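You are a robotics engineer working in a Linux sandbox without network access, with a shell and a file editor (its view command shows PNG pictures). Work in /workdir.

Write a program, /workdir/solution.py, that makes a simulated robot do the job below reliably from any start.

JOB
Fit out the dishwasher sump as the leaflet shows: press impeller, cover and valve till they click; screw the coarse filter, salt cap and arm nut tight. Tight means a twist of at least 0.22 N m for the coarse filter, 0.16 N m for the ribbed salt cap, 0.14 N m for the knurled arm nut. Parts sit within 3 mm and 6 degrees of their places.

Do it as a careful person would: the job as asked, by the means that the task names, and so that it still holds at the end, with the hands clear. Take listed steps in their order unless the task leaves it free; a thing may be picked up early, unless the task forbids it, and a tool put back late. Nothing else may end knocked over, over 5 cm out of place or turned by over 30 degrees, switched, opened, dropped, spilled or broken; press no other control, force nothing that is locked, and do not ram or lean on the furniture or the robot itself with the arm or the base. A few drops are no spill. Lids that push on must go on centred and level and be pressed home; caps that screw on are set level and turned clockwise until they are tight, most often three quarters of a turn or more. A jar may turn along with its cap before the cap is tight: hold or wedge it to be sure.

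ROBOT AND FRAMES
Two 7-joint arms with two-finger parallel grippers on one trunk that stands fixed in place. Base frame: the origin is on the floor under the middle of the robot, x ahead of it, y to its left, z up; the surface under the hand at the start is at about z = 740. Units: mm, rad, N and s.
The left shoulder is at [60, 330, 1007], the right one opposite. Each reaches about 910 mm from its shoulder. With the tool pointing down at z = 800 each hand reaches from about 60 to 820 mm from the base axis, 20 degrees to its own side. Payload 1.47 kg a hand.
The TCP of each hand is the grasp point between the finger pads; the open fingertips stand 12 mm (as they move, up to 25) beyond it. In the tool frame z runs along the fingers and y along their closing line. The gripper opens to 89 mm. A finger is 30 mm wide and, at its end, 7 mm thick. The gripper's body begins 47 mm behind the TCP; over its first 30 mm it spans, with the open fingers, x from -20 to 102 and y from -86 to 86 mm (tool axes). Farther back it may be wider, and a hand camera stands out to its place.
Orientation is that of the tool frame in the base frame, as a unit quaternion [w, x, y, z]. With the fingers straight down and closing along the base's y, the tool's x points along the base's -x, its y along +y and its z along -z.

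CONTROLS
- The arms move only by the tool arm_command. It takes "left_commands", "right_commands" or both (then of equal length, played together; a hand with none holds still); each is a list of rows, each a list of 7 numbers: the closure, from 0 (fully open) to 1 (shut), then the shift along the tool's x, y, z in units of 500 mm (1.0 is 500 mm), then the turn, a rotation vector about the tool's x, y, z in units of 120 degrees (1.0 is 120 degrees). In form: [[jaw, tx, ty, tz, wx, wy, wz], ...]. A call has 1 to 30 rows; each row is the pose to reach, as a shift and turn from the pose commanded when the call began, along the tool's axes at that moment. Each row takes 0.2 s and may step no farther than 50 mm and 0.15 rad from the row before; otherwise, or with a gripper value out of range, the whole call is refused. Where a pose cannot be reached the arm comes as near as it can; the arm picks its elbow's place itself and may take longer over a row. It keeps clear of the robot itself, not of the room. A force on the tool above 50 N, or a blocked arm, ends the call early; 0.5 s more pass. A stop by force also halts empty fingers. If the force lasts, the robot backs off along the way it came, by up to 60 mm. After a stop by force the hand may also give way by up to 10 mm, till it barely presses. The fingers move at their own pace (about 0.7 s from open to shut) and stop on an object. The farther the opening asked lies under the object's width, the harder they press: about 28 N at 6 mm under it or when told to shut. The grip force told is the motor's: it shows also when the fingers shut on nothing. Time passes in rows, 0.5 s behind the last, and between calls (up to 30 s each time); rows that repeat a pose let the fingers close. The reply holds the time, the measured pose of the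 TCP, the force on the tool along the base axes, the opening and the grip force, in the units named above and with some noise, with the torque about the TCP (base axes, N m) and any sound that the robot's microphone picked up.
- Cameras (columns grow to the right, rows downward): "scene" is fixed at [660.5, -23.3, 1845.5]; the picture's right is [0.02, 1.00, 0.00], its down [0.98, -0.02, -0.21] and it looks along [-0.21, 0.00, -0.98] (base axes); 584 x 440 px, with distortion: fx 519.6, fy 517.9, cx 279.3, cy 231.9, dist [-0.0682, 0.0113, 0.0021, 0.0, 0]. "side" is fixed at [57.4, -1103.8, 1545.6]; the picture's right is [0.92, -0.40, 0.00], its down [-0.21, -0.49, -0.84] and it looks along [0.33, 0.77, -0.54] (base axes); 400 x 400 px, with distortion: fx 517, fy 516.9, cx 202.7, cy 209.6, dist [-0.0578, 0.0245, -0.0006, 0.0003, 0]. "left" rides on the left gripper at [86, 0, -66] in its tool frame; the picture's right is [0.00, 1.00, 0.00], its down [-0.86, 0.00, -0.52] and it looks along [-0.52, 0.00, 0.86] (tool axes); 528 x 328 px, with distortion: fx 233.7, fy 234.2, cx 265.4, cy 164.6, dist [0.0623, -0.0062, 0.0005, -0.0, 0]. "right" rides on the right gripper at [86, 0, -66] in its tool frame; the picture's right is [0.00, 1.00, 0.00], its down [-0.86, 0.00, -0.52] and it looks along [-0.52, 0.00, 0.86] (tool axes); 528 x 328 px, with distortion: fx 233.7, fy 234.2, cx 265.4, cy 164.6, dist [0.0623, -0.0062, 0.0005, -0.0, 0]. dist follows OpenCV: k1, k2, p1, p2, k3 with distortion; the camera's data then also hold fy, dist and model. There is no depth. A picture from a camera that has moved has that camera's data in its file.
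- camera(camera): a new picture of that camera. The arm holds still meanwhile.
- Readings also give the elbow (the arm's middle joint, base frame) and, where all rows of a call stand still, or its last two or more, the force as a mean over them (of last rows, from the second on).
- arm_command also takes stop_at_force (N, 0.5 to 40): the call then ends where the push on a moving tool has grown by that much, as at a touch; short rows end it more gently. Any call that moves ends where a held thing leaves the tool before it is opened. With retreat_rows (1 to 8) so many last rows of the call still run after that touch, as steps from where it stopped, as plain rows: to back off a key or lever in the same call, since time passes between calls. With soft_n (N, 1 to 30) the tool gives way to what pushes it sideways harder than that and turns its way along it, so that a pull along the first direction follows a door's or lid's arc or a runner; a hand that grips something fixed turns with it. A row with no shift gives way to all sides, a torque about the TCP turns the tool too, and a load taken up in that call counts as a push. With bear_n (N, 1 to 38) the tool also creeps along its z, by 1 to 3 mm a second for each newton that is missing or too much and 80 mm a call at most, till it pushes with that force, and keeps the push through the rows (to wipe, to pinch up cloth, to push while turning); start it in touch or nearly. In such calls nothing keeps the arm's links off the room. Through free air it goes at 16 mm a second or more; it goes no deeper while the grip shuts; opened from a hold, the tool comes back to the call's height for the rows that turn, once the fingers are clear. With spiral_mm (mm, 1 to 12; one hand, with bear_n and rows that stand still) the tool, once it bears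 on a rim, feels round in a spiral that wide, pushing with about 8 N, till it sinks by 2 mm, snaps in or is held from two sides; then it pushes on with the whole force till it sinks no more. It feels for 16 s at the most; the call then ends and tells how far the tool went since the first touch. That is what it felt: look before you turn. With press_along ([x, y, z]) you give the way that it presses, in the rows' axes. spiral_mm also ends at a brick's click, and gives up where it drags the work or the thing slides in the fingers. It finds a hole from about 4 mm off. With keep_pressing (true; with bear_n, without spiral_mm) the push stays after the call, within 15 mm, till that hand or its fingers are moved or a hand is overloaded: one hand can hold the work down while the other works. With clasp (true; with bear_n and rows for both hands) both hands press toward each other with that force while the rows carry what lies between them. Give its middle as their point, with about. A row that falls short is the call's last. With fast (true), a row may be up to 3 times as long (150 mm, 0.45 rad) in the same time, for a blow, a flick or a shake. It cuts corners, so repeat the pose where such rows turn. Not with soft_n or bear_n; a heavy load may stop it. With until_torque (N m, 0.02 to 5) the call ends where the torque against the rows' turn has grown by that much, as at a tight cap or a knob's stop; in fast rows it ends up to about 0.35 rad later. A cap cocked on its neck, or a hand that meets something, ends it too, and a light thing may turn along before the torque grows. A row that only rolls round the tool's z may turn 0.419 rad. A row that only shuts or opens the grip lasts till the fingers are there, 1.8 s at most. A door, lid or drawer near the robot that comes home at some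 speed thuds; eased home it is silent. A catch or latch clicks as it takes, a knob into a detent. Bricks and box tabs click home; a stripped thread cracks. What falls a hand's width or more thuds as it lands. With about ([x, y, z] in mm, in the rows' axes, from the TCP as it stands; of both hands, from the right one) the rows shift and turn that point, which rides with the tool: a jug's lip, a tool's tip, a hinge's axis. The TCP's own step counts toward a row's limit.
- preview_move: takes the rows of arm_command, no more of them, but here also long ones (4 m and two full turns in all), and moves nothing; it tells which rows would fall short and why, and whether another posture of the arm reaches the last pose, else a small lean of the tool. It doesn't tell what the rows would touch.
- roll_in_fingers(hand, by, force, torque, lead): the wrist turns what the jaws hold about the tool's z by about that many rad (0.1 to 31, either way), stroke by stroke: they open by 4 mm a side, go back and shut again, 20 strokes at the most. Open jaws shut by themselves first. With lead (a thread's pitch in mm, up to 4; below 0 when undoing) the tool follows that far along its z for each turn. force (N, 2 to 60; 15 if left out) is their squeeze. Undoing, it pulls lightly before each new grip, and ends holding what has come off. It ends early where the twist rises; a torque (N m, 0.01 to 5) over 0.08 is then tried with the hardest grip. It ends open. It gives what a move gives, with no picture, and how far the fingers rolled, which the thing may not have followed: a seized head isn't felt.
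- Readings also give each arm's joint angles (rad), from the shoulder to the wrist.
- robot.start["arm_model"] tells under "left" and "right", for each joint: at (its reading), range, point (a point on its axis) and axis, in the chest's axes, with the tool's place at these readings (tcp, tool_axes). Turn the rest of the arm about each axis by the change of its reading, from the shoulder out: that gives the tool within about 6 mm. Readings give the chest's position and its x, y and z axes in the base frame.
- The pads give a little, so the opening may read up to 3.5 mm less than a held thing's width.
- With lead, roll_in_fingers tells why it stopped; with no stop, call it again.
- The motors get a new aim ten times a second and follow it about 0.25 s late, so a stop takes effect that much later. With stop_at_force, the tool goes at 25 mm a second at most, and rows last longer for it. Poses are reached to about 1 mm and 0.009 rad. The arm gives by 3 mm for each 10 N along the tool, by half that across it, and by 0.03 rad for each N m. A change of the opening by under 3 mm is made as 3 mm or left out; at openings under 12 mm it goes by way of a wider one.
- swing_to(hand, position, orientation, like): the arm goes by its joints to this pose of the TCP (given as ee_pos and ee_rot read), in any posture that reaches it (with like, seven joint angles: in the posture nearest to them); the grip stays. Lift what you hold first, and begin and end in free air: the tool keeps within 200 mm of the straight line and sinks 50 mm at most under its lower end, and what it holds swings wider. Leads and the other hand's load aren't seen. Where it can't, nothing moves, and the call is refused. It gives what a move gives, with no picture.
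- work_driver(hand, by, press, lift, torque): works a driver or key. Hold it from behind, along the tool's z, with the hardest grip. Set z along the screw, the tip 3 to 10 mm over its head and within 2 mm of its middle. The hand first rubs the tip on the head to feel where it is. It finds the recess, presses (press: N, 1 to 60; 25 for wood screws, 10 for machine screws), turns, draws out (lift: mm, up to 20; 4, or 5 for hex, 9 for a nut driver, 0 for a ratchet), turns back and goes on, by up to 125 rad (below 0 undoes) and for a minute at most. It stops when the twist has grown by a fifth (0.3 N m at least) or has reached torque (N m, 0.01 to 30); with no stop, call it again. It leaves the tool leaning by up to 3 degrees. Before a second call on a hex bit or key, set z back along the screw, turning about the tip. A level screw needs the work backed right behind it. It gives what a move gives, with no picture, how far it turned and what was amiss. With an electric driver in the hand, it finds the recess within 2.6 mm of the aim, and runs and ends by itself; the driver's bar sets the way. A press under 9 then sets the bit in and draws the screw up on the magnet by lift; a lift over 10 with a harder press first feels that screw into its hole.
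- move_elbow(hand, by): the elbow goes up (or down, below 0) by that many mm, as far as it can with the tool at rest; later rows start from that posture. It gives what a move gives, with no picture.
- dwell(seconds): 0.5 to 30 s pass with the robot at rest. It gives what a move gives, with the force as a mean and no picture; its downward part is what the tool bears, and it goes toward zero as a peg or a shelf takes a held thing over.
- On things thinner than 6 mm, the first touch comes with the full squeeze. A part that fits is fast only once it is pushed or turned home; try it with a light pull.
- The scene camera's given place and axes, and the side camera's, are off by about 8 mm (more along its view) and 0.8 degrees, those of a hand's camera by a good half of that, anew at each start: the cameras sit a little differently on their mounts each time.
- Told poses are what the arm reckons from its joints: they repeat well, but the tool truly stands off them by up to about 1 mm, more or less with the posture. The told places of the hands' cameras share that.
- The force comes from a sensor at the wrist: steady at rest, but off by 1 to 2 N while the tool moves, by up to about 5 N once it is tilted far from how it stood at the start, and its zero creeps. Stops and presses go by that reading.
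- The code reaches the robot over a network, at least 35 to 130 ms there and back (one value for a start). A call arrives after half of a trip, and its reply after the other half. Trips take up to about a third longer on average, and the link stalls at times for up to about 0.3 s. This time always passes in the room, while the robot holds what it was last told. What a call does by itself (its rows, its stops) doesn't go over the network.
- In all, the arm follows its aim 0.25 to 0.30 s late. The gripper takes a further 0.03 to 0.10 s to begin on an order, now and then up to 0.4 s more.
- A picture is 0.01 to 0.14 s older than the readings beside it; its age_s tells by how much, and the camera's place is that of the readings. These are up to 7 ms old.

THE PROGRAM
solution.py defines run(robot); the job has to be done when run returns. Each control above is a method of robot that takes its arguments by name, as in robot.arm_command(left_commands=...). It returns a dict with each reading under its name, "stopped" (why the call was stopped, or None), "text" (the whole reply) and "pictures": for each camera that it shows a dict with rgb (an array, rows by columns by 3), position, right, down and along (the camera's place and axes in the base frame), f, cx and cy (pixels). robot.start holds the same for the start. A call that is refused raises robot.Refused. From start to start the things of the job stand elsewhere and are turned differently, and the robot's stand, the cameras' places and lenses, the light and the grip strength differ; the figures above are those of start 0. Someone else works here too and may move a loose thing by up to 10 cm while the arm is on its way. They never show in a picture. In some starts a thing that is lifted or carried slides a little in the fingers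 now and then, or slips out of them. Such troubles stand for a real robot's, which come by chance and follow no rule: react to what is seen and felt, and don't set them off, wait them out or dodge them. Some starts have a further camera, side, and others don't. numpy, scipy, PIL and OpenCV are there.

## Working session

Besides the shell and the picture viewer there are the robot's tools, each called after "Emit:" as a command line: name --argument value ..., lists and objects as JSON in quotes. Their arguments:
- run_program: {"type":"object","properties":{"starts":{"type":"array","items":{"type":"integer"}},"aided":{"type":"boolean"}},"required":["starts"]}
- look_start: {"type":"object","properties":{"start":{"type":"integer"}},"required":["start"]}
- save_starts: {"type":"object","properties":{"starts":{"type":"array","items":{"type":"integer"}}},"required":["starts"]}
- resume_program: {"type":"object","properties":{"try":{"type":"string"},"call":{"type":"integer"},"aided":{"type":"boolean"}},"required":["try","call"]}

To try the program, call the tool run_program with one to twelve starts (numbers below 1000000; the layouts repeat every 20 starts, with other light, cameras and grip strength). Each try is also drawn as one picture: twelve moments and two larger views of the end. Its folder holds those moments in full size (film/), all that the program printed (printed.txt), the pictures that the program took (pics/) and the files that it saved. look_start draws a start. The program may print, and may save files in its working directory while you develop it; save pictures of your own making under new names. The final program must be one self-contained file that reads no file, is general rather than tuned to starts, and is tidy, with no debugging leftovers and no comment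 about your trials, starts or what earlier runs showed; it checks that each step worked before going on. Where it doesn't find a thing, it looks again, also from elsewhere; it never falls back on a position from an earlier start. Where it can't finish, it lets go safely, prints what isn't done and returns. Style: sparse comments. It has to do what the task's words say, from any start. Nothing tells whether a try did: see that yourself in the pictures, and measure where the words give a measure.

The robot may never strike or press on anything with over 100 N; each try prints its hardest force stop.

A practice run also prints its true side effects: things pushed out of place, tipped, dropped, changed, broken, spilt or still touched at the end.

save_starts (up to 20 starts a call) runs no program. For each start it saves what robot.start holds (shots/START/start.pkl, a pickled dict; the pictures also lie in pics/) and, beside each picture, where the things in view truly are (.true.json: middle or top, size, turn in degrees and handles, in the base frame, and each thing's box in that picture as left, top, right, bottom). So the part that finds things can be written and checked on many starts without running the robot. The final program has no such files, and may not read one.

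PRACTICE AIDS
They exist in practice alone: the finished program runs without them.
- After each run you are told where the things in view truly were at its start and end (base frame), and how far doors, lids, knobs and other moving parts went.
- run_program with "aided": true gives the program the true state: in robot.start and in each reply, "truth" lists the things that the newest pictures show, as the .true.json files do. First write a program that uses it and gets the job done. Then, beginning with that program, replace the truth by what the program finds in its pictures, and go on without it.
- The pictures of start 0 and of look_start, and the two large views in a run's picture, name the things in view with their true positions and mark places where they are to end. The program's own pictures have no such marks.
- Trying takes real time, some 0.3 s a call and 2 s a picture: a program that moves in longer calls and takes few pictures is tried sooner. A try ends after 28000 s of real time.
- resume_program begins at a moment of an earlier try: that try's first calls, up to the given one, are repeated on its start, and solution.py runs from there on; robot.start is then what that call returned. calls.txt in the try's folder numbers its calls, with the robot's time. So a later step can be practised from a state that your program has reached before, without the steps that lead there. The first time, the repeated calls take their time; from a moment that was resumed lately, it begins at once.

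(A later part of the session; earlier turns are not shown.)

```bash
cd /workdir; cmp solution.py dev/solution_020.py && echo same; wc -l solution.py; python3 -m py_compile solution.py && echo compiles; grep -nE "open\(|pickle|imwrite|truth|\.save|debug|DEBUG|TODO|start [0-9]|trial" solution.py | head; ls; sed -n 1,420p solution.py
```

```text
same
1384 solution.py
compiles
918:        def trial(foot, yaw, freedom, windows):
923:        seen = max((trial(known[0] + (x, y, 0), known[1], 1, (5, 3, 2, 1.5))
928:            seen = max([seen] + [trial(*seed, 3, (7, 5, 3, 2, 1.5)) for seed in seeds], key=lambda s: s.support)
__pycache__
dev
pics
runs
shots
solution.py
start0
"""Fits out the dishwasher sump in the order of the leaflet. Units: mm, rad, N, N m."""
from contextlib import suppress
from dataclasses import dataclass
from itertools import product

import cv2
import numpy as np
from scipy.ndimage import gaussian_filter1d
from scipy.spatial.transform import Rotation

UP = np.array([0.0, 0.0, 1.0])
LEVEL = np.eye(3)
TABLE = 740.0
BOARD_HALF = np.array([160.0, 430.0])
BOARD_THICK = 22.0
DECK_HALF = np.array([85.0, 130.0])
DECK_HEIGHT = 50.0
CHAMFER = 0.6
LUGS = 48.0
WRIST_SWING = 2.45
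PART_IN_TOOL = np.array([[0, 1, 0], [1, 0, 0], [0, 0, -1.0]])

# Places on the housing, from the middle of its deck.
PORT, WELL, SUMP, NECK, TOWER = (53, 30), (51, 90), (-33, 64), (-46, -92), (12, -30)

# Red over green, green over blue, log brightness over the board's; then their spreads.
COLOURS = {
    "red": ((0.40, 0.05, 0.3), (0.15, 0.08, 1.0)),
    "orange": ((0.30, 0.17, 0.1), (0.13, 0.09, 1.0)),
    "yellow": ((0.08, 0.22, 0.4), (0.07, 0.10, 1.0)),
    "green": ((-0.11, 0.025, 0.0), (0.055, 0.035, 0.9)),
    "cream": ((0.03, 0.06, 1.0), (0.04, 0.03, 0.6)),
    "white": ((0.02, 0.03, 0.9), (0.04, 0.04, 0.7)),
    "grey": ((0.01, 0.02, 0.2), (0.04, 0.04, 0.6)),
    "steel": ((0.01, 0.02, 0.6), (0.06, 0.06, 1.5)),
    "black": ((0.03, 0.05, -0.9), (0.07, 0.08, 0.9)),
}


class Trouble(Exception):
    """A step went wrong in a way that another attempt may mend."""


def rot_z(angle):
    c, s = np.cos(angle), np.sin(angle)
    return np.array([[c, -s, 0], [s, c, 0], [0, 0, 1.0]])


def rotvec(matrix):
    return Rotation.from_matrix(matrix).as_rotvec()


def turned(vector):
    return cv2.Rodrigues(np.asarray(vector, float))[0]


def wrap(angle, period=2 * np.pi):
    return (angle + period / 2) % period - period / 2


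def heading(rot):
    return np.arctan2(rot[1, 0], rot[0, 0])


def flat(vector):
    return np.linalg.norm(np.asarray(vector)[..., :2], axis=-1)


def tool(yaw, lean=0.0):
    """Fingers down with the camera toward yaw; lean tips the fingers toward the camera."""
    return rot_z(yaw) @ turned([0, -lean, 0]) @ np.diag([1.0, -1.0, -1.0])


def fingertip(opening):
    """How far the fingertips stand beyond the TCP."""
    return np.sqrt(55 ** 2 - (opening / 2 - 9) ** 2) - 30


def finger_points(opening, side):
    tip, inner = fingertip(opening), opening / 2
    profile = [(inner, tip), (inner + 7, tip), (inner + 13, tip - 25), (inner + 22, tip - 38),
               (inner + 42, -47), (inner, -47)]
    return np.array([(x, side * y, z) for y, z in profile for x in (-15, 0, 15)])


def hand_points(opening):
    """Points on the outside of the gripper and its camera, in the tool frame."""
    body = [(x, y, -47) for x in (-20, 20) for y in (-50, -25, 0, 25, 50)]
    body += [(x, y, z) for x in (50, 76, 102) for y in (-25, 0, 25) for z in (-47, -95)]
    body += [(x, y, -150) for x, y in ((-85, 0), (0, 60), (0, -60))]
    return np.vstack([finger_points(opening, 1), finger_points(opening, -1), body])


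def ring(radius, height, wall=0, middle=(0, 0)):
    """Edge points as (point, tangent, normal); with a normal, only shown where that wall is seen."""
    angle = np.linspace(0, 2 * np.pi, 4 * int(4 + radius / 4), endpoint=False)
    out = np.c_[np.cos(angle), np.sin(angle), 0 * angle]
    return np.stack([np.r_[middle, height] + radius * out, np.cross(UP, out), wall * out], axis=1)


def stroke(start, end, height, spacing=7):
    start, end = np.r_[start, height], np.r_[end, height]
    length = flat(end - start)
    count = int(length / spacing) + 1
    return np.array([(start + (end - start) * (k + 0.5) / count, (end - start) / length, np.zeros(3))
                     for k in range(count)])


def rectangle(half, height, middle=(0, 0), spacing=7):
    corners = np.array([(1, 1), (-1, 1), (-1, -1), (1, -1), (1, 1)]) * half + middle
    return np.vstack([stroke(a, b, height, spacing) for a, b in zip(corners, corners[1:])])


class Shape:
    """How a thing looks: its edges, a ring of points in its colour, the turn that repeats it,
    and the prisms (half sizes, bottom, top) with which it hides its own edges."""

    def __init__(self, edges, colour, patch, period=0.0, bulk=()):
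        self.edges, self.colour, self.period, self.bulk = np.vstack(edges), colour, period, bulk
        self.patch = ring(*patch)[::2, 0]
        self.size = flat(self.edges[:, 0]).max()
        self.spin = 0.1 if period else 0.0


def disc(radius, height, colour, hole=0.0):
    edges = [ring(radius, height - CHAMFER), ring(radius, 0, 1)]
    if hole:
        edges.append(ring(hole, height - CHAMFER))
    if height < hole:
        edges.append(ring(hole, 0, -1))
    return Shape(edges, colour, ((radius + hole) / 2, height))


HOUSING = Shape([rectangle(DECK_HALF, 0), rectangle((45.4, 61.7), 4, SUMP, 12),
                 rectangle((42.7, 59), 4, SUMP, 12), ring(29.5, 0, 0, SUMP), ring(8.7, 0, 0, PORT),
                 ring(22, 8, 0, WELL), ring(18, 8, 0, WELL), ring(21.5, 18, 0, NECK), ring(17, 18, 0, NECK),
                 ring(15, 34, 0, TOWER), ring(7, 59, 0, TOWER)], "steel", (55, 0), 2 * np.pi)


@dataclass(eq=False)
class Part:
    name: str
    shape: Shape
    half: tuple           # half sizes in plan; one number for a round part
    height: float
    width: float          # across the grip, which lies along the part's x
    grip: float           # fingertips over the part's foot
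    place: tuple
    entry: float          # foot over the deck where it first meets the housing
    rest: float           # the same where it rests before it is pressed or screwed
    seat: float           # the same when fitted
    fit: str = "lay"      # or "press" or "screw"
    torque: float = 0.0
    pitch: float = 0.0
    offset: float = 0.0   # of the grip from the middle, for a part taken by its wall
    stand: float = 0.0    # height of its rests on the board
    foot: np.ndarray = None
    yaw: float = 0.0
    home: tuple = None          # foot and yaw at which it was last taken from the board
    lost_at: np.ndarray = None  # where to look for it after a mishap
    placed: bool = False
    fitted: bool = False

    @property
    def depth(self):
        """How far its foot hangs under the TCP."""
        return self.grip + fingertip(self.width)

    @property
    def key(self):
        """The direction in which the fingers must close, if there is one."""
        return self.yaw if self.shape.period else None

    @property
    def footprint(self):
        """Points that cover it in plan."""
        hx, hy = self.half[0], self.half[-1]
        points = np.array([(x, y, 0) for x in np.linspace(-hx, hx, 2 * int(hx / 12) + 3)
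                           for y in np.linspace(-hy, hy, 2 * int(hy / 12) + 3)])
        return points if len(self.half) == 2 else points / np.maximum(flat(points) / hx, 1)[:, None]

    def solid(self, foot, yaw):
        return foot + self.height * UP, yaw, self.half, foot[2]


def kit():
    """The parts in the order of the leaflet."""
    valve = Shape([ring(10.9, 28.3), ring(11.5, 15, 1), ring(8.3, 0, 1)], "red", (6, 28.7))
    impeller = Shape([ring(16.1, 0.8), ring(5.9, 23.7)], "white", (3, 24), bulk=[((6,), 0, 24)])
    micro = Shape([ring(28.6, 45.6), ring(25.6, 45.6), ring(28.6, 0, 1)], "steel", (27, 46))
    plate = Shape([rectangle((42, 58), 3), ring(33.5, 12), ring(29.3, 12)]
                  + [rectangle((11.6, 2.6), 21.6, (0, y), 2.5) for y in (-LUGS, LUGS)], "steel", (31.4, 12), np.pi)
    coarse = Shape([ring(33, 38.8), ring(21.2, 39.1), ring(23.2, 0.5, 1)]
                   + [stroke((x, -25), (x, 25), 55.3, 4) for x in (-4.2, 4.2)], "green", (27, 40), np.pi,
                   [((3.5, 28), 40, 56), ((31,), 37, 40)])
    spray = Shape([stroke((21.2 * x, 15 * y), (9.2 * x, 115 * y), 13.3) for x in (-1, 1) for y in (-1, 1)]
                  + [stroke((-6, y), (6, y), 13.3, 2.5) for y in (-125, 125)] + [ring(7.8, 14)],
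                  "grey", (18, 14), np.pi)
    return [
        Part("check valve", valve, (11.5,), 28.7, 22.4, 19, PORT, 0, -15, -16, "press"),
        Part("pump impeller", impeller, (16,), 24, 12, 15.5, WELL, 8, -6, -7, "press"),
        Part("micro filter", micro, (28.6,), 46, 57, 38, SUMP, 0, -34, -34),
        Part("pump cover", disc(25.9, 22, "cream"), (26,), 22, 51.2, 8, WELL, 17, 1, 0, "press"),
        Part("seal ring", disc(28.2, 4, "orange", 22.5), (28,), 4, 11.6, 0.8, NECK, 18, 16.4, 0, offset=22.2),
        Part("flat filter", plate, (42, 58), 22, 66.8, 4.5, SUMP, 12, 0, 0, stand=8),
        Part("ribbed salt cap", disc(27.2, 19, "grey"), (27,), 19, 54, 6, NECK, 18, 11, 5, "screw", 0.16, 3),
        Part("coarse filter", coarse, (33,), 56, 10, 42.5, SUMP, 12, -21.5, -23.3, "screw", 0.22),
        Part("bearing ring", disc(16.15, 7, "white", 7.4), (16,), 7, 32, 1, TOWER, 73, 34, 34),
        Part("short spray arm", spray, (21, 125), 14, 42, 2.5, TOWER, 73, 41, 41),
        Part("thrust washer", disc(13, 4, "yellow", 7.5), (13,), 4, 26, 0.6, TOWER, 73, 55, 55),
        Part("knurled arm nut", disc(14.7, 18, "black"), (14.6,), 18, 29.8, 5, TOWER, 73, 67, 60,
             "screw", 0.14, 1.5),
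    ]


def plan_gap(points, solid):
    """The distance in plan from an upright prism, given as (middle of top, yaw, half sizes, bottom)."""
    top, yaw, half, _ = solid
    local = (points - top) @ rot_z(yaw)
    if len(half) == 1:
        return flat(local) - half[0]
    return (np.abs(local[..., :2]) - half).max(axis=-1)


def chroma(rgb):
    total = rgb.sum(axis=-1) + 30
    return (rgb[..., 0] - rgb[..., 1]) / total, (rgb[..., 1] - rgb[..., 2]) / total


def is_blue(rgb):
    red, green = chroma(rgb)
    return (red < -0.035) & (green < -0.02) & (red + green < -0.08)


class View:
    """A picture and its camera; that of a hand also knows the tool's pose and hides the fingers."""

    def __init__(self, picture, arm=None):
        self.rgb = picture["rgb"].astype(np.float32)
        self.focal = np.array([picture["f"], picture.get("fy", picture["f"])])
        self.centre = np.array([picture["cx"], picture["cy"]])
        self.distortion = picture.get("dist", np.zeros(5))
        self.origin = np.array(picture["position"], float)
        self.axes = np.array([picture["right"], picture["down"], picture["along"]]).T
        self.mount = np.zeros(6)
        self.frame = np.pad(np.ones(np.array(self.rgb.shape[:2]) - 10, np.uint8), 5)
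        self.usable = self.frame.copy()
        blue = self.rgb[is_blue(self.rgb)]
        self.light = np.median(blue.mean(axis=1)) if len(blue) > 2000 else 80.0
        smooth = cv2.GaussianBlur(self.rgb, (0, 0), 0.7)
        self.faintest = np.clip(1.7 * np.percentile(np.linalg.norm(smooth[:, 2:] - smooth[:, :-2], axis=2), 30), 2, 4)
        if arm:
            self.mount, self.opening = arm.mount, arm.opening
            self.tool_rot = self.axes @ arm.camera_axes.T
            self.tool_pos = self.origin - self.tool_rot @ arm.camera_place - arm.bias * UP
            for side in (1, -1):
                finger = self.project(self.tool_pos + finger_points(arm.opening, side) @ self.tool_rot.T)
                hull = cv2.convexHull(finger.round().astype(np.int32))
                cv2.fillConvexPoly(self.usable, hull, 0)
                cv2.polylines(self.usable, [hull], True, 0, 7)

    def project(self, points, mount=None):
        mount = self.mount if mount is None else mount
        local = (points - self.origin - self.axes @ mount[:3]) @ (self.axes @ turned(mount[3:]))
        x, y = (np.clip(local[..., k] / np.maximum(local[..., 2], 1), -2, 2) for k in (0, 1))
        k1, k2, p1, p2, k3 = self.distortion
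        r2 = x * x + y * y
        held = np.minimum(r2, 2.5)
        gain = 1 + held * (k1 + held * (k2 + held * k3))
        return self.centre + self.focal * np.stack([x * gain + 2 * p1 * x * y + p2 * (r2 + 2 * x * x),
                                                    y * gain + 2 * p2 * x * y + p1 * (r2 + 2 * y * y)], axis=-1)

    def sample(self, pixels):
        """The colours at a 2D array of pixels, and whether each may be used."""
        pixels = pixels.astype(np.float32)
        return (cv2.remap(self.rgb, pixels, None, cv2.INTER_CUBIC, borderMode=cv2.BORDER_REPLICATE),
                cv2.remap(self.usable, pixels, None, cv2.INTER_NEAREST) > 0)

    def plan(self, xs, ys, height):
        """The picture as it would lie on a level plane."""
        return self.sample(self.project(np.stack(np.broadcast_arrays(xs[:, None], ys, height), axis=-1)))

    def shows(self, points, solids=()):
        pixels = self.project(points)[None].astype(np.float32)
        framed, free = (cv2.remap(mask, pixels, None, cv2.INTER_NEAREST)[0] > 0 for mask in (self.frame, self.usable))
        seen = free | framed & (np.abs((points - self.tool_pos) @ self.tool_rot[:, 1]) < self.opening / 2 - 0.5)
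        rise = (self.origin - points) / (self.origin - points)[:, 2:]
        for solid in solids:
            room = solid[0][2] - points[:, 2]
            heights = np.linspace(np.maximum(solid[3] - points[:, 2], 0), room, 6)
            crossed = (plan_gap(points + heights[..., None] * rise, solid) < 2).any(axis=0)
            seen &= ~(crossed & (room > 4.5))
        return seen

    def likeness(self, rgb, colour):
        features = np.stack([*chroma(rgb), np.log(np.maximum(rgb.mean(axis=-1), 5) / self.light)], axis=-1)
        middle, spread = COLOURS[colour]
        return np.exp(-0.5 * (((features - middle) / spread) ** 2).sum(axis=-1))

    def edges_near(self, points, tangents, window):
        """For each point the nearest marked edge across its tangent: pixel, normal, and if there is one."""
        pixels = self.project(points)
        normals = (self.project(points + 0.5 * tangents) - pixels)[:, ::-1] * (1, -1)
        normals /= np.linalg.norm(normals, axis=1, keepdims=True) + 1e-9
        steps = np.arange(-window - 2, window + 2.1, 0.5)
        across, along = pixels[:, None] + steps[:, None] * normals[:, None], normals[:, None, ::-1] * (1, -1)
        left, middle, right = (self.sample(across + k * along)[0] for k in (-1, 0, 1))
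        slope = np.linalg.norm(gaussian_filter1d(left + 2 * middle + right, 1.0, axis=1, order=1), axis=2) / 2
        skew = np.linalg.norm(gaussian_filter1d(left - right, 1.0, axis=1), axis=2)[:, 4:-4] / 2
        before, at, after = slope[:, 3:-5], slope[:, 4:-4], slope[:, 5:-3]
        peaks = (at >= before) & (at > after) & (at > self.faintest) & (skew < 0.4 * at)
        merit = peaks * np.sqrt(at) * np.exp(-(steps[4:-4] / window) ** 2)
        best = np.arange(len(points)), merit.argmax(axis=1)
        bend = np.minimum((before - 2 * at + after)[best], -1e-6)
        shift = steps[4:-4][best[1]] + 0.25 * (before - after)[best] / bend
        return pixels + shift[:, None] * normals, normals, merit.max(axis=1) > 0

    def match(self, shape, foot, rot, solids, window):
        """Pairs a shape's edge points with the picture's; also counts those in view and those facing it."""
        points, tangents, walls = (shape.edges @ rot.T).transpose(1, 0, 2)
        points = points + foot
        facing = (walls * (self.origin - points)).sum(axis=1) >= 25 * np.linalg.norm(walls, axis=1)
        own = [(foot + top * UP, heading(rot), half, foot[2] + low) for half, low, top in shape.bulk]
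        seen = facing & self.shows(points, [*solids, *own])
        pixels, normals, found = self.edges_near(points, tangents, window)
        return [a[seen & found] for a in (shape.edges[:, 0], pixels, normals)], seen.sum(), facing.sum()

    def misses(self, match, foot, rot, mount=None):
        model, pixels, normals = match
        return ((self.project(foot + model @ rot.T, mount) - pixels) * normals).sum(axis=1)

    def colours(self, shape, foot, rot, solids):
        patch = foot + shape.patch @ rot.T
        return self.likeness(self.sample(self.project(patch)[None])[0][0], shape.colour)[self.shows(patch, solids)]


@dataclass
class Sighting:
    foot: np.ndarray
    rot: np.ndarray
    shown: float = 0.0    # share of the thing's edges that lie in view
    support: float = 0.0  # share of those that the picture has
    colour: float = 0.0
    matches: tuple = None

    @property
    def yaw(self):
        return heading(self.rot)

    @property
    def tilt(self):
        return np.arccos(min(self.rot[2, 2], 1))

    @property
    def downhill(self):
        return np.arctan2(self.rot[1, 2], self.rot[0, 2])

    @property
    def score(self):
        return self.support * min(self.shown / 0.5, 1) * min(self.colour / 0.7, 1) ** 0.3


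def robust_solve(residuals, values, spread, scale):
    """Least squares that ignores outliers; each value is drawn toward zero, less the wider its spread."""
    values, free = values.copy(), np.flatnonzero(spread)
    for _ in range(4):
        miss = residuals(values)
        slopes = np.array([(residuals(values + 1e-4 * np.eye(len(values))[k]) - miss) / 1e-4 for k in free])
        weighted = slopes / (1 + (miss / scale) ** 2) / (2 * scale) ** 2
        pull = spread[free] ** -2.0
        values[free] -= np.linalg.solve(weighted @ slopes.T + np.diag(pull), weighted @ miss + pull * values[free])
    return values


def fit(views, shape, foot, rot, spread, solids=(), windows=(4, 3, 2, 1.5), pivot=0.0):
    """Moves a shape onto the edges in the views; spread is its freedom along and about its own axes."""
    def pose(values):
        new = rot @ turned(values[3:])
        return foot + rot @ (values[:3] + pivot * UP) - pivot * new[:, 2], new

    def residuals(values):
        return np.concatenate([view.misses(match, *pose(values)) for view, match in zip(views, matches)])

    values = np.zeros(6)
    for window in windows:
        matches, seen, facing = zip(*(view.match(shape, *pose(values), solids, window) for view in views))
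        if sum(len(match[0]) for match in matches) < 8:
            return Sighting(*pose(values), sum(seen) / sum(facing))
        values = robust_solve(residuals, values, np.array(spread, float), window / 5)
    colours = np.concatenate([view.colours(shape, *pose(values), solids) for view in views])
    return Sighting(*pose(values), sum(seen) / sum(facing), (np.abs(residuals(values)) < 0.8).sum() / sum(seen),
                    np.median(colours) if len(colours) else 0.0, matches)


def edge_maps(rgb, usable):
    """For eight directions, how well an edge at each cell runs that way."""
    dx, dy = np.gradient(cv2.GaussianBlur(rgb, (0, 0), 0.7), axis=(0, 1))
    twice = ((dx + 1j * dy) ** 2).sum(axis=2) * usable / ((dx * dx + dy * dy).sum(axis=2) + 60)
    return [cv2.GaussianBlur((-twice * np.exp(-1j * sector * np.pi / 4)).real.astype(np.float32), (0, 0), 0.8)
            for sector in range(8)]


def candidates(view, shape, middle, span, count=4, tilt=LEVEL):
    """Likely poses (foot, rot) of a shape at the height of middle and within span, so tilted and turned any way."""
    cell = max(1.0, shape.size / 40)
    margin = int(np.linalg.norm(shape.edges[:, 0], axis=1).max() / cell) + 2
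    xs, ys = (c + cell * np.arange(-int(s / cell) - margin, int(s / cell) + margin + 1) for c, s in zip(middle, span))
    edges = shape.edges[~shape.edges[:, 2].any(axis=1)]
    edges = edges[::len(edges) // 64 + 1]
    yaws = np.arange(0, (shape.period if tilt[2, 2] == 1 else 2 * np.pi) + 1e-6, 2 * cell / shape.size)
    rots = np.array([rot_z(yaw) @ tilt for yaw in yaws])
    points, tangents = (a @ rots.transpose(0, 2, 1) for a in (np.vstack([edges[:, 0], shape.patch]), edges[:, 1]))
    tangents -= tangents[..., 2:] * (view.origin - middle) / (view.origin - middle)[2]
    sectors = np.round(np.arctan2(tangents[..., 1], tangents[..., 0]) * 8 / np.pi).astype(int) % 8
    cells = np.round(points[..., :2] / cell).astype(int) + margin
    rows, columns = len(xs) - 2 * margin, len(ys) - 2 * margin
    outline, colour = np.zeros((2, len(yaws), (rows + 1) // 2, (columns + 1) // 2), np.float32)
    storeys = np.round(points[0, :, 2] / (3 * cell))
    for storey in np.unique(storeys):
        rgb, usable = view.plan(xs, ys, middle[2] + points[0, storeys == storey, 2].mean())
```

```bash
cd /workdir; sed -n 420,900p solution.py
```

```text
        rgb, usable = view.plan(xs, ys, middle[2] + points[0, storeys == storey, 2].mean())
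        directions, likeness = edge_maps(rgb, usable), view.likeness(rgb, shape.colour) * usable
        for k, n in product(range(len(yaws)), np.flatnonzero(storeys == storey)):
            total, layer = (outline, directions[sectors[k, n]]) if n < len(edges) else (colour, likeness)
            i, j = cells[k, n]
            total[k] += layer[i:i + rows:2, j:j + columns:2]
    scores = outline * np.minimum(colour / len(shape.patch) + 0.05, 0.4)
    best, score, found = scores.argmax(axis=0), scores.max(axis=0), []
    for _ in range(count):
        i, j = np.unravel_index(score.argmax(), score.shape)
        found.append((np.array([xs[margin + 2 * i], ys[margin + 2 * j], middle[2]]), rots[best[i, j]]))
        score[max(i - 3, 0):i + 4, max(j - 3, 0):j + 4] = -np.inf
    return found


def calibrate(views, sightings, deck_height):
    """The hand camera's true seat on its mount, from views of the housing with the hand turned."""
    guess = np.r_[np.mean([s.foot[:2] for s in sightings], axis=0), deck_height]

    def residuals(values):
        origin, axes = guess + np.r_[values[6:8], 0], rot_z(sightings[0].yaw + values[8])
        return np.concatenate([v.misses(s.matches[0], origin, axes, values[:6]) for v, s in zip(views, sightings)])

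    values = np.zeros(9)
    for scale in (5, 1, 0.4):
        values = robust_solve(residuals, values, np.array([4, 4, 4, 0.01, 0.01, 0.01, 20, 20, 0.1]), scale)
    return values[:6], guess + np.r_[values[6:8], 0], sightings[0].yaw + values[8]


def find_board(views):
    """The blue board's middle and yaw, and the share of it that shows."""
    cell, height = 5.0, TABLE + BOARD_THICK
    grid = np.arange(-750, 751, cell)
    plans = [view.plan(grid + 550, grid, height) for view in views]
    blue = np.max([is_blue(rgb) & usable for rgb, usable in plans], axis=0).astype(np.float32)
    size = (2 * BOARD_HALF[::-1] / cell).astype(int) + 1
    results = []
    for yaw in np.radians(np.arange(-30, 31, 2)):
        spin = cv2.getRotationMatrix2D((len(grid) // 2, len(grid) // 2), -np.degrees(yaw), 1)
        straight = cv2.warpAffine(blue, spin, blue.shape)
        share = cv2.blur(straight, tuple(size - 4)) + cv2.blur(straight, tuple(size))
        score = cv2.GaussianBlur(share - cv2.blur(straight, tuple(size + 12)), (0, 0), 2)
        i, j = np.unravel_index(score.argmax(), score.shape)
        results.append((score[i, j], rot_z(yaw) @ [grid[i], grid[j], height] + [550, 0, 0], yaw, share[i, j] / 2))
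    return max(results, key=lambda r: r[0])[1:]


def search(view, shape, middle, span, spread, solids=(), windows=(4, 3, 2, 1.5), known=()):
    """Sightings of an upright shape around middle and at known poses, the best first."""
    sightings = [fit([view], shape, foot, rot, spread, solids, windows)
                 for foot, rot in [*candidates(view, shape, middle, span), *known]]
    return sorted(sightings, key=lambda s: -s.score)


class Linkage:
    """The arm's kinematics, to foresee where the elbow will go."""

    def __init__(self, start, side):
        model = start["arm_model"][side]
        origin, axes = np.array(start["chest position"]), np.array(start["chest axes"])
        self.zero = np.array(model["at"])
        self.points = np.array(model["point"]) @ axes + origin
        self.axes = np.array(model["axis"]) @ axes
        self.axes /= np.linalg.norm(self.axes, axis=1, keepdims=True)
        self.tcp = np.array(model["tcp"]) @ axes + origin
        self.tool = Rotation.from_matrix((np.array(model["tool_axes"]) @ axes).T).as_matrix()

    def forward(self, joints):
        rot, shift, points, axes = np.eye(3), np.zeros(3), [], []
        for point, axis, angle in zip(self.points, self.axes, joints - self.zero):
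            points.append(rot @ point + shift)
            axes.append(rot @ axis)
            step = turned(axis * angle)
            shift, rot = shift + rot @ (point - step @ point), rot @ step
        return rot @ self.tcp + shift, rot @ self.tool, np.array(points), np.array(axes)

    def solve(self, joints, pos, rot, locked=None):
        joints = np.array(joints, float)
        for _ in range(30):
            p, r, points, axes = self.forward(joints)
            miss = np.r_[pos - p, 300 * cv2.Rodrigues(rot @ r.T)[0].ravel()]
            if np.linalg.norm(miss) < 2:
                break
            jac = np.vstack([np.cross(axes, p - points).T, 300 * axes.T])
            if locked is not None:
                jac[:, locked] = 0
            step = np.linalg.solve(jac.T @ jac + 50 * np.eye(7), jac.T @ miss)
            joints += step / max(1, np.abs(step).max() / 0.2)
        return joints

    def outermost(self, joints, poses):
        """How far to its side the elbow's housing gets while the tool follows the poses."""
        reach = []
        for pos, rot in poses:
            joints = self.solve(joints, pos, rot)
            _, _, points, axes = self.forward(joints)
            reach.append(abs(points[3][1]) + 80 * abs(axes[3][1]) + 50)
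        return max(reach)


class Arm:
    def __init__(self, robot, side):
        self.robot, self.side = robot, side
        self.sign = 1 if side == "left" else -1
        self.linkage = Linkage(robot.start, side)
        self.shoulder = self.linkage.points[0]
        self.mount = np.zeros(6)
        self.bias = 0.0
        self.jaw = 0.0
        self.load, self.hold = None, None
        self.heard = ""
        self.read(robot.start)
        camera = View(robot.start["pictures"][side])
        self.camera_place = self.rot.T @ (camera.origin - self.pos)
        self.camera_axes = self.rot.T @ camera.axes

    def read(self, reply):
        def get(name):
            return np.array(reply[f"{self.side}_{name}"], float)

        self.reply = reply
        self.pos, self.joints = get("ee_pos") - self.bias * UP, get("joint angles")
        self.rot = Rotation.from_quat(np.roll(get("ee_rot"), -1)).as_matrix()
        self.force, self.torque = get("wrist_force"), get("torque")
        self.opening, self.squeeze = float(get("grip_width")), float(get("finger_force"))
        self.heard += "".join(t for t in reply["text"].splitlines() if t.startswith("heard"))
        return reply

    def bearing(self, pos):
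        return np.arctan2(*(pos - self.shoulder)[1::-1])

    @property
    def yaw(self):
        """The camera's direction, counted on the turn that the wrist is on."""
        rough = self.bearing(self.pos) + self.sign * self.joints[6]
        return rough + wrap(heading(self.rot) - rough)

    def ceiling(self, pos):
        """The greatest height at which the upright tool gets to this spot."""
        out = max(np.linalg.norm((pos - self.shoulder)[:2]) - 76, 0)
        return self.shoulder[2] - 247 + np.sqrt(max(643 ** 2 - out ** 2, 0))

    def within_reach(self, pos):
        pos = np.array(pos, float)
        while self.ceiling(pos) < pos[2]:
            pos -= rot_z(self.bearing(pos)) @ [5, 0, 0]
        return pos

    def look(self):
        return View(self.robot.camera(camera=self.side)["pictures"][self.side], self)

    def command(self, rows, **options):
        rows = [[float(v) for v in row] for row in rows]
        return self.read(self.robot.arm_command(**{f"{self.side}_commands": rows}, **options))

    def follow(self, poses, step=35.0, **options):
        """Runs through the poses in rows no longer than step; tells whether it got to the last."""
        poses = poses + poses[-1:]
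        for _ in range(12):
            path = [(self.pos, self.rot)]
            for goal, axes in poses:
                (pos, rot), turn = path[-1], rotvec(path[-1][1].T @ axes)
                count = int(max(np.linalg.norm(goal - pos) / step, np.linalg.norm(turn) / 0.14)) + 1
                path += [(pos + (goal - pos) * t, rot @ turned(turn * t)) for t in np.arange(1, count + 1) / count]
            rows = [np.r_[self.jaw, self.rot.T @ (p - self.pos) / 500, rotvec(self.rot.T @ r) / np.radians(120)]
                    for p, r in path[1:15]]
            stopped, poses = self.command(rows, **options)["stopped"], path[15:]
            if stopped and (self.load or "left the tool" not in stopped):
                return False
            if stopped:
                poses = path[min(range(len(rows) + 1), key=lambda k: np.linalg.norm(path[k][0] - self.pos)):]
            if not poses:
                return True
        return False

    def line(self, pos, rot=None, **options):
        return self.follow([(pos, self.rot if rot is None else rot)], **options)

    def nudge(self, way, force, steps, unloaded):
        """Small steps along way until the tool pushes with the force beyond friction; it yields sideways."""
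        for _ in range(steps):
            felt = self.force - unloaded
            aside = felt - (felt @ way) * way
            if -felt @ way > force + 0.5 * np.linalg.norm(aside):
                return
            self.line(self.pos + 0.8 * way + 0.15 * aside)

    def settle(self, pos, rot, within=0.6):
        """Closes in on a pose; the last misses are only halved, since the joints move in steps."""
        for _ in range(4):
            miss, turn = pos - self.pos, rotvec(self.rot.T @ rot)
            if np.linalg.norm(miss) < within and np.linalg.norm(turn) < 0.012:
                return
            if not self.line(pos - miss * 0.5 * (np.linalg.norm(miss) < 1.5),
                             rot if np.linalg.norm(turn) > 0.012 else self.rot @ turned(turn / 2), step=12):
                break
        if np.linalg.norm(pos - self.pos) > 2.5:
            raise Trouble(f"the {self.side} hand did not get to its place")

    def reach_down(self, pos, rot, within=0.6, slack=1.5):
        """Comes down gently where nothing should be in the way, or at most slack before the end."""
        if self.line(pos, rot, stop_at_force=7) or self.pos[2] < pos[2] + 1.5:
            self.settle(pos, rot, within)
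        elif self.pos[2] > pos[2] + slack:
            self.rise(20)
            raise Trouble(f"the {self.side} hand met something")

    def rise(self, by):
        """Straight up, also out of a push that has left the arm's aim under the tool."""
        goal = self.pos + by * UP
        for _ in range(3):
            if not self.line(goal, step=20):
                raise Trouble(f"the {self.side} hand was stopped as it rose")
            if self.pos[2] > goal[2] - 2:
                return

    def jaws(self, opening):
        self.jaw = float(np.clip(1 - opening / 89, 0, 1))
        self.command([[self.jaw] + [0] * 6])

    def open_for(self, part):
        """Has the next move open the jaws a little wider than the part."""
        self.jaw = 1 - (part.width + (8 if part.offset else 14)) / 89

    def holds(self, part, within=2):
        return abs(self.opening - part.width) < within and self.squeeze > 10

    def release(self):
        part, self.load = self.load, None
        if part:
            self.bear(1, 3)
            self.jaws(part.width + 10)

    def bear(self, force, rows=6, give=0.0, **options):
        """Pushes down; give is how far the aim yields to each newton from the side."""
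        shift = self.rot.T @ np.r_[give * self.force[:2], 0] / 500
        self.command([np.r_[self.jaw, shift, 0, 0, 0]] * rows, bear_n=force, **options)

    def lower(self, height, force=6):
        """Creeps down until the tool bears, or is plainly under the height where it should."""
        for _ in range(4):
            before = self.pos[2]
            self.bear(force, int(np.clip((before - height) / (0.38 * force) + 4, 4, 30)))
            if before - self.pos[2] < 0.7 or self.force[2] > force / 2 or self.pos[2] < height - 4:
                return

    def wiggle(self, size, force):
        """Shifts and turns a little to all sides while it pushes down."""
        phase = np.r_[np.linspace(0, 2 * np.pi, 25)[1:], 0, 0]
        self.command([[self.jaw, size * np.sin(3 * t) / 500, size * np.sin(4 * t) / 500, 0, 0, 0, 0.014 * np.sin(2 * t)]
                      for t in phase], bear_n=force)

    def twist(self, angle, torque, pace):
        """Turns clockwise with a light push; tells whether the twist rose to the torque."""
        turns = np.arange(pace, angle + pace, pace)[:30]
        self.command([[self.jaw, 0, 0, 0, 0, 0, t / np.radians(120)] for t in turns],
                     bear_n=4, until_torque=torque + max(self.torque[2], 0))
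        return "torque" in (self.reply["stopped"] or "")

    def tuck_elbow(self, poses, limit):
        """Swivels the elbow first if the poses would take it out beyond the limit."""
        if self.linkage.outermost(self.joints, poses) <= limit:
            return
        postures = []
        for swivel in (0.0, -0.3, 0.3, -0.6):
            guess = self.joints + (self.joints[2] - swivel) * np.array([1, 0, -1, 0, 0, 0, 0])
            postures.append(self.linkage.solve(guess, self.pos, self.rot, locked=2))
        best = min(postures, key=lambda q: max(self.linkage.outermost(q, poses), limit - 10))
        if abs(best[2] - self.joints[2]) > 0.08:
            self.read(self.robot.swing_to(
                hand=self.side, position=(self.pos + self.bias * UP).tolist(), like=best.tolist(),
                orientation=np.roll(Rotation.from_matrix(self.rot).as_quat(), 1).tolist()))


class Bench:
    """What stands where, and hand poses and paths that keep clear of it."""

    def __init__(self, parts):
        self.parts = parts
        self.board, self.board_yaw = None, 0.0
        self.deck, self.deck_yaw = None, 0.0
        self.rests = []

    @property
    def floor(self):
        return self.deck[2] - DECK_HEIGHT

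    def levels(self, part):
        """The heights at which a loose part may lie."""
        return self.floor + np.unique([-BOARD_THICK, 0, part.stand, DECK_HEIGHT])

    def on_deck(self, place, height=0.0):
        return self.deck + rot_z(self.deck_yaw) @ np.r_[place, height]

    def on_board(self, points):
        return (points - self.board) @ rot_z(self.board_yaw)

    def move_deck(self, middle, yaw):
        self.deck[:2], turn = middle[:2], wrap(yaw - self.deck_yaw)
        self.deck_yaw += turn
        for part in self.parts:
            if part.placed:
                part.foot, part.yaw = self.on_deck(part.place, part.seat), part.yaw + turn

    def housing_shape(self):
        """The housing with the round parts that it already holds."""
        edges = [p.shape.edges + [np.r_[p.place, p.seat], np.zeros(3), np.zeros(3)]
                 for p in self.parts if p.fitted and p.fit != "lay" and not p.shape.period]
        return Shape([HOUSING.edges] + edges, HOUSING.colour, (55, 0), HOUSING.period)

    def solids(self, without=()):
        fixed = [((0, 0), 0, DECK_HALF), ((25, -141), -12, (12, 12)), (SUMP, 4, (46, 62)), (WELL, 8, (22,)),
                 (NECK, 18, (22,)), (TOWER, 34, (18,)), (TOWER, 59, (7,)), (TOWER, 73, (4,))]
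        return ([(self.on_deck(place, top), self.deck_yaw, half, self.floor) for place, top, half in fixed]
                + [p.solid(p.foot, p.yaw) for p in self.parts if p.foot is not None and p not in without])

    def taken(self, foot, part, without):
        """Whether something else is known to stand on the board where the part seems to be."""
        return any(plan_gap(foot, s) < min(part.half) / 2 and s[3] < self.floor + 30 for s in self.solids(without))

    def mistaken(self, part, foot):
        """Whether another part of about its size is known to be where the part seems to be."""
        return any(np.linalg.norm(p.foot + (p.height - part.height) * UP - foot) < 12
                   for p in self.parts if p.foot is not None and abs(p.shape.size - part.shape.size) < 6)

    def clearance(self, points, without=()):
        """The least gap to the things, to the leaflet behind the board and to the walls beside it."""
        local = self.on_board(points)
        gaps = [BOARD_HALF[0] + 25 + 0.6 * (points[:, 2] - TABLE) - local[:, 0],
                BOARD_HALF[1] + 130 - np.abs(local[:, 1])]
        gaps += [np.maximum(plan_gap(points, s), points[:, 2] - s[0][2]) for s in self.solids(without)]
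        return min(gap.min() for gap in gaps)

    def clear_height(self, arm, spot, rot):
        """The height of the TCP at which the hand and its load graze what stands at this spot."""
        body = [hand_points(arm.opening), hand_points(89 * (1 - arm.jaw))]
        if arm.load:
            body.append(arm.hold + arm.load.footprint @ PART_IN_TOOL)
        points = np.r_[spot[:2], 0] + np.vstack(body) @ rot.T
        heights = [self.floor - points[:, 2].min()]
        for solid in self.solids([arm.load]):
            near = plan_gap(points, solid) < 22
            if near.any():
                heights.append(solid[0][2] - points[near, 2].min())
        return max(heights)

    def travel(self, arm, pos, yaw):
        """Up, across at a height that clears everything, and down to the pose."""
        start, start_yaw = arm.pos, arm.yaw
        count = int(max(flat(pos - start) / 30, abs(yaw - start_yaw) / 0.13)) + 1
        share = np.arange(count + 1) / count
        spots = start + share[:, None] * (pos - start)
        rots = [tool(start_yaw + t * (yaw - start_yaw)) for t in share]
        needed = np.array([self.clear_height(arm, s, r) for s, r in zip(spots, rots)])
        tallest = max([0] + [p.height for p in self.parts if not p.placed and p is not arm.load])
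        hanging = arm.hold[2] if arm.load else fingertip(0)
        height = max(needed.max() + 15, self.floor + tallest + hanging + 8, min(start[2], pos[2]))
        level = np.linspace(max(start[2], height), max(pos[2], height), count + 1)
        level = np.maximum(np.minimum(level, [arm.ceiling(s) for s in spots]), needed + 6)
        poses = [(np.r_[s[:2], z], r) for s, z, r in zip(spots, level, rots)]
        if level[0] > start[2] + 2:
            arm.rise(level[0] - start[2])
        arm.tuck_elbow(poses[1::2] + [(pos, rots[-1])], arm.sign * self.board[1] + BOARD_HALF[1] + 140)
        if not arm.follow(poses[1:] + poses[-1:] + [(pos, rots[-1])]):
            raise Trouble(f"the {arm.side} hand was stopped on its way")
        if np.linalg.norm(arm.pos - pos) > 3:
            arm.settle(pos, rots[-1], within=2)

    def best_yaw(self, arm, foot, part=None, key=None, tilt=LEVEL):
        """(gap, yaw) for the open hand at a part's foot; with key, the fingers close along that."""
        middle = arm.bearing(foot)
        if key is None:
            options = middle + np.radians(np.arange(-135, 136, 15))
        else:
            options = [y for y in wrap(key) + np.pi * (np.arange(-3, 3) + 0.5) if abs(y - middle) < 2.6]
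        body = hand_points(part.width + 14) - (0, part.offset, part.depth) if part else hand_points(0) - 24 * UP
        gaps = [(self.clearance(foot + body @ (tilt @ tool(y)).T, [part]), y) for y in options]
        return max(gaps, key=lambda g: min(g[0], 10) - abs(g[1] - arm.yaw) + 10 * tilt[2] @ tool(g[1])[:, 0])

    def free_spot(self, arms, near, part=None):
        """A place on the board where these hands can set the part down and take it, or touch the board."""
        room = part.footprint if part else ring(15, 0)[:, 0]
        xs, ys = (np.arange(-h + r + 8, h - r - 7, 12) for h, r in zip(BOARD_HALF, room.max(axis=0)))
        grid = np.stack(np.broadcast_arrays(xs[:, None], ys, 0), axis=-1).reshape(-1, 3)
        spots = self.board + grid @ rot_z(self.board_yaw).T
        covered = spots[:, None] + room @ rot_z(self.board_yaw).T
        gaps = np.min([plan_gap(covered, s).min(axis=1) for s in self.solids([part]) + self.rests], axis=0)
        key = self.board_yaw if part and part.shape.period else None
        for spot in sorted(spots[gaps > 14], key=lambda s: flat(s - near)):
            if all(self.reaches(a, spot + 130 * UP) and self.best_yaw(a, spot, part, key)[0] > 8 for a in arms):
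                return spot
        raise Trouble("there is no free spot on the board")

    def reaches(self, arm, pos):
        return arm.ceiling(pos) > pos[2] and arm.sign * self.on_board(pos)[1] > -170


class Lookout:
    """Finds the board, the housing and the parts, and keeps the bench's record of them true."""

    def __init__(self, robot, arms, bench):
        self.robot, self.arms, self.bench = robot, arms, bench

    def park(self, arm):
        """To the end of the board, looking along it."""
        spot = arm.within_reach(self.bench.board + rot_z(self.bench.board_yaw) @ [0, arm.sign * 335, 195])
        if np.linalg.norm(arm.pos - spot) > 10:
            self.bench.travel(arm, spot, arm.sign * np.pi / 2)

    def go(self, arm, pos, yaw):
        self.park(self.arms[arm is self.arms[0]])
        self.bench.travel(arm, pos, yaw)

    def look_from(self, arm, pos, yaw):
        pos = np.r_[pos[:2], max(pos[2], self.bench.clear_height(arm, pos, tool(yaw)) + 15)]
        self.go(arm, arm.within_reach(pos), yaw)
        return arm.look()

    def find_bench(self):
        bench = self.bench
        views = [View(picture) for picture in self.robot.start["pictures"].values()]
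        for turn in (0.8, 0.8, 0):
            board, yaw, share = find_board(views)
            if share > 0.5:
                bench.board, bench.board_yaw = board, yaw
                bench.deck, bench.deck_yaw = board + DECK_HEIGHT * UP, yaw
                return
            for arm in self.arms if turn else ():
                arm.line(arm.pos, tool(arm.yaw - turn * np.sign(arm.yaw)))
                views += [arm.look(), View(self.robot.camera(camera="scene")["pictures"]["scene"])]
        raise Trouble("the kit board is not to be seen")

    def survey(self):
        bench, options = self.bench, []
        if bench.board is None:
            self.find_bench()
        for arm in self.arms[::-1]:
            arm.jaw = 0.0
            self.calibrate(arm)
            self.park(arm)
            view, half = arm.look(), bench.board + rot_z(bench.board_yaw) @ [0, arm.sign * 260, 0]
            for part in bench.parts:
                options += self.sightings(view, part, half, (180, 190))
        for part in self.assign(options, bench.parts):
            with suppress(Trouble):
                self.hunt(part, bench.board)
            part.lost_at = bench.board if part.foot is None else part.foot
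        bench.rests = [p.solid(p.foot, p.yaw) for p in bench.parts if p.stand and p.foot is not None]
        for arm in self.arms[::-1]:
            self.touch_board(arm)

    def calibrate(self, arm):
        """Finds the housing and, from its looks with the hand turned, how the camera sits."""
        bench, views, sightings = self.bench, [], []
        for height, turn in ((150, -1.6), (115, 1.6), (190, 0.8), (190, -2.2), (130, 0)):
            pos = arm.within_reach(bench.deck + height * UP)
            self.go(arm, pos, arm.bearing(pos) + arm.sign * turn)
            view = arm.look()
            best = max((search(view, HOUSING, bench.deck + dz * UP, (120, 120), (20, 20, 6, 0.015, 0.015, 0.1),
                               windows=(7, 5, 4, 3, 2))[0] for dz in (-8, 0, 8)), key=lambda s: s.score)
            if best.score < 0.6:
                continue
            views.append(view)
            sightings.append(best)
            bench.move_deck(best.foot, best.yaw)
            if len(views) < 2:
                continue
            for _ in range(2):
                arm.mount[:], middle, yaw = calibrate(views, sightings, bench.deck[2])
                bench.move_deck(middle, yaw)
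                sightings = [fit([v], HOUSING, bench.deck, rot_z(yaw), (2, 2, 1, 0.003, 0.003, 0.01), bench.solids(),
                                 (3, 2, 1.5)) for v in views]
            if min(s.support for s in sightings) > 0.65:
                return
            views, sightings = views[-1:], [best]
        raise Trouble("the housing is not to be seen")

    def touch_board(self, arm):
        """Learns how far the arm's told height is off."""
        bench = self.bench
        spot = bench.free_spot([arm], bench.board + rot_z(bench.board_yaw) @ [-30, arm.sign * 170, 0])
```

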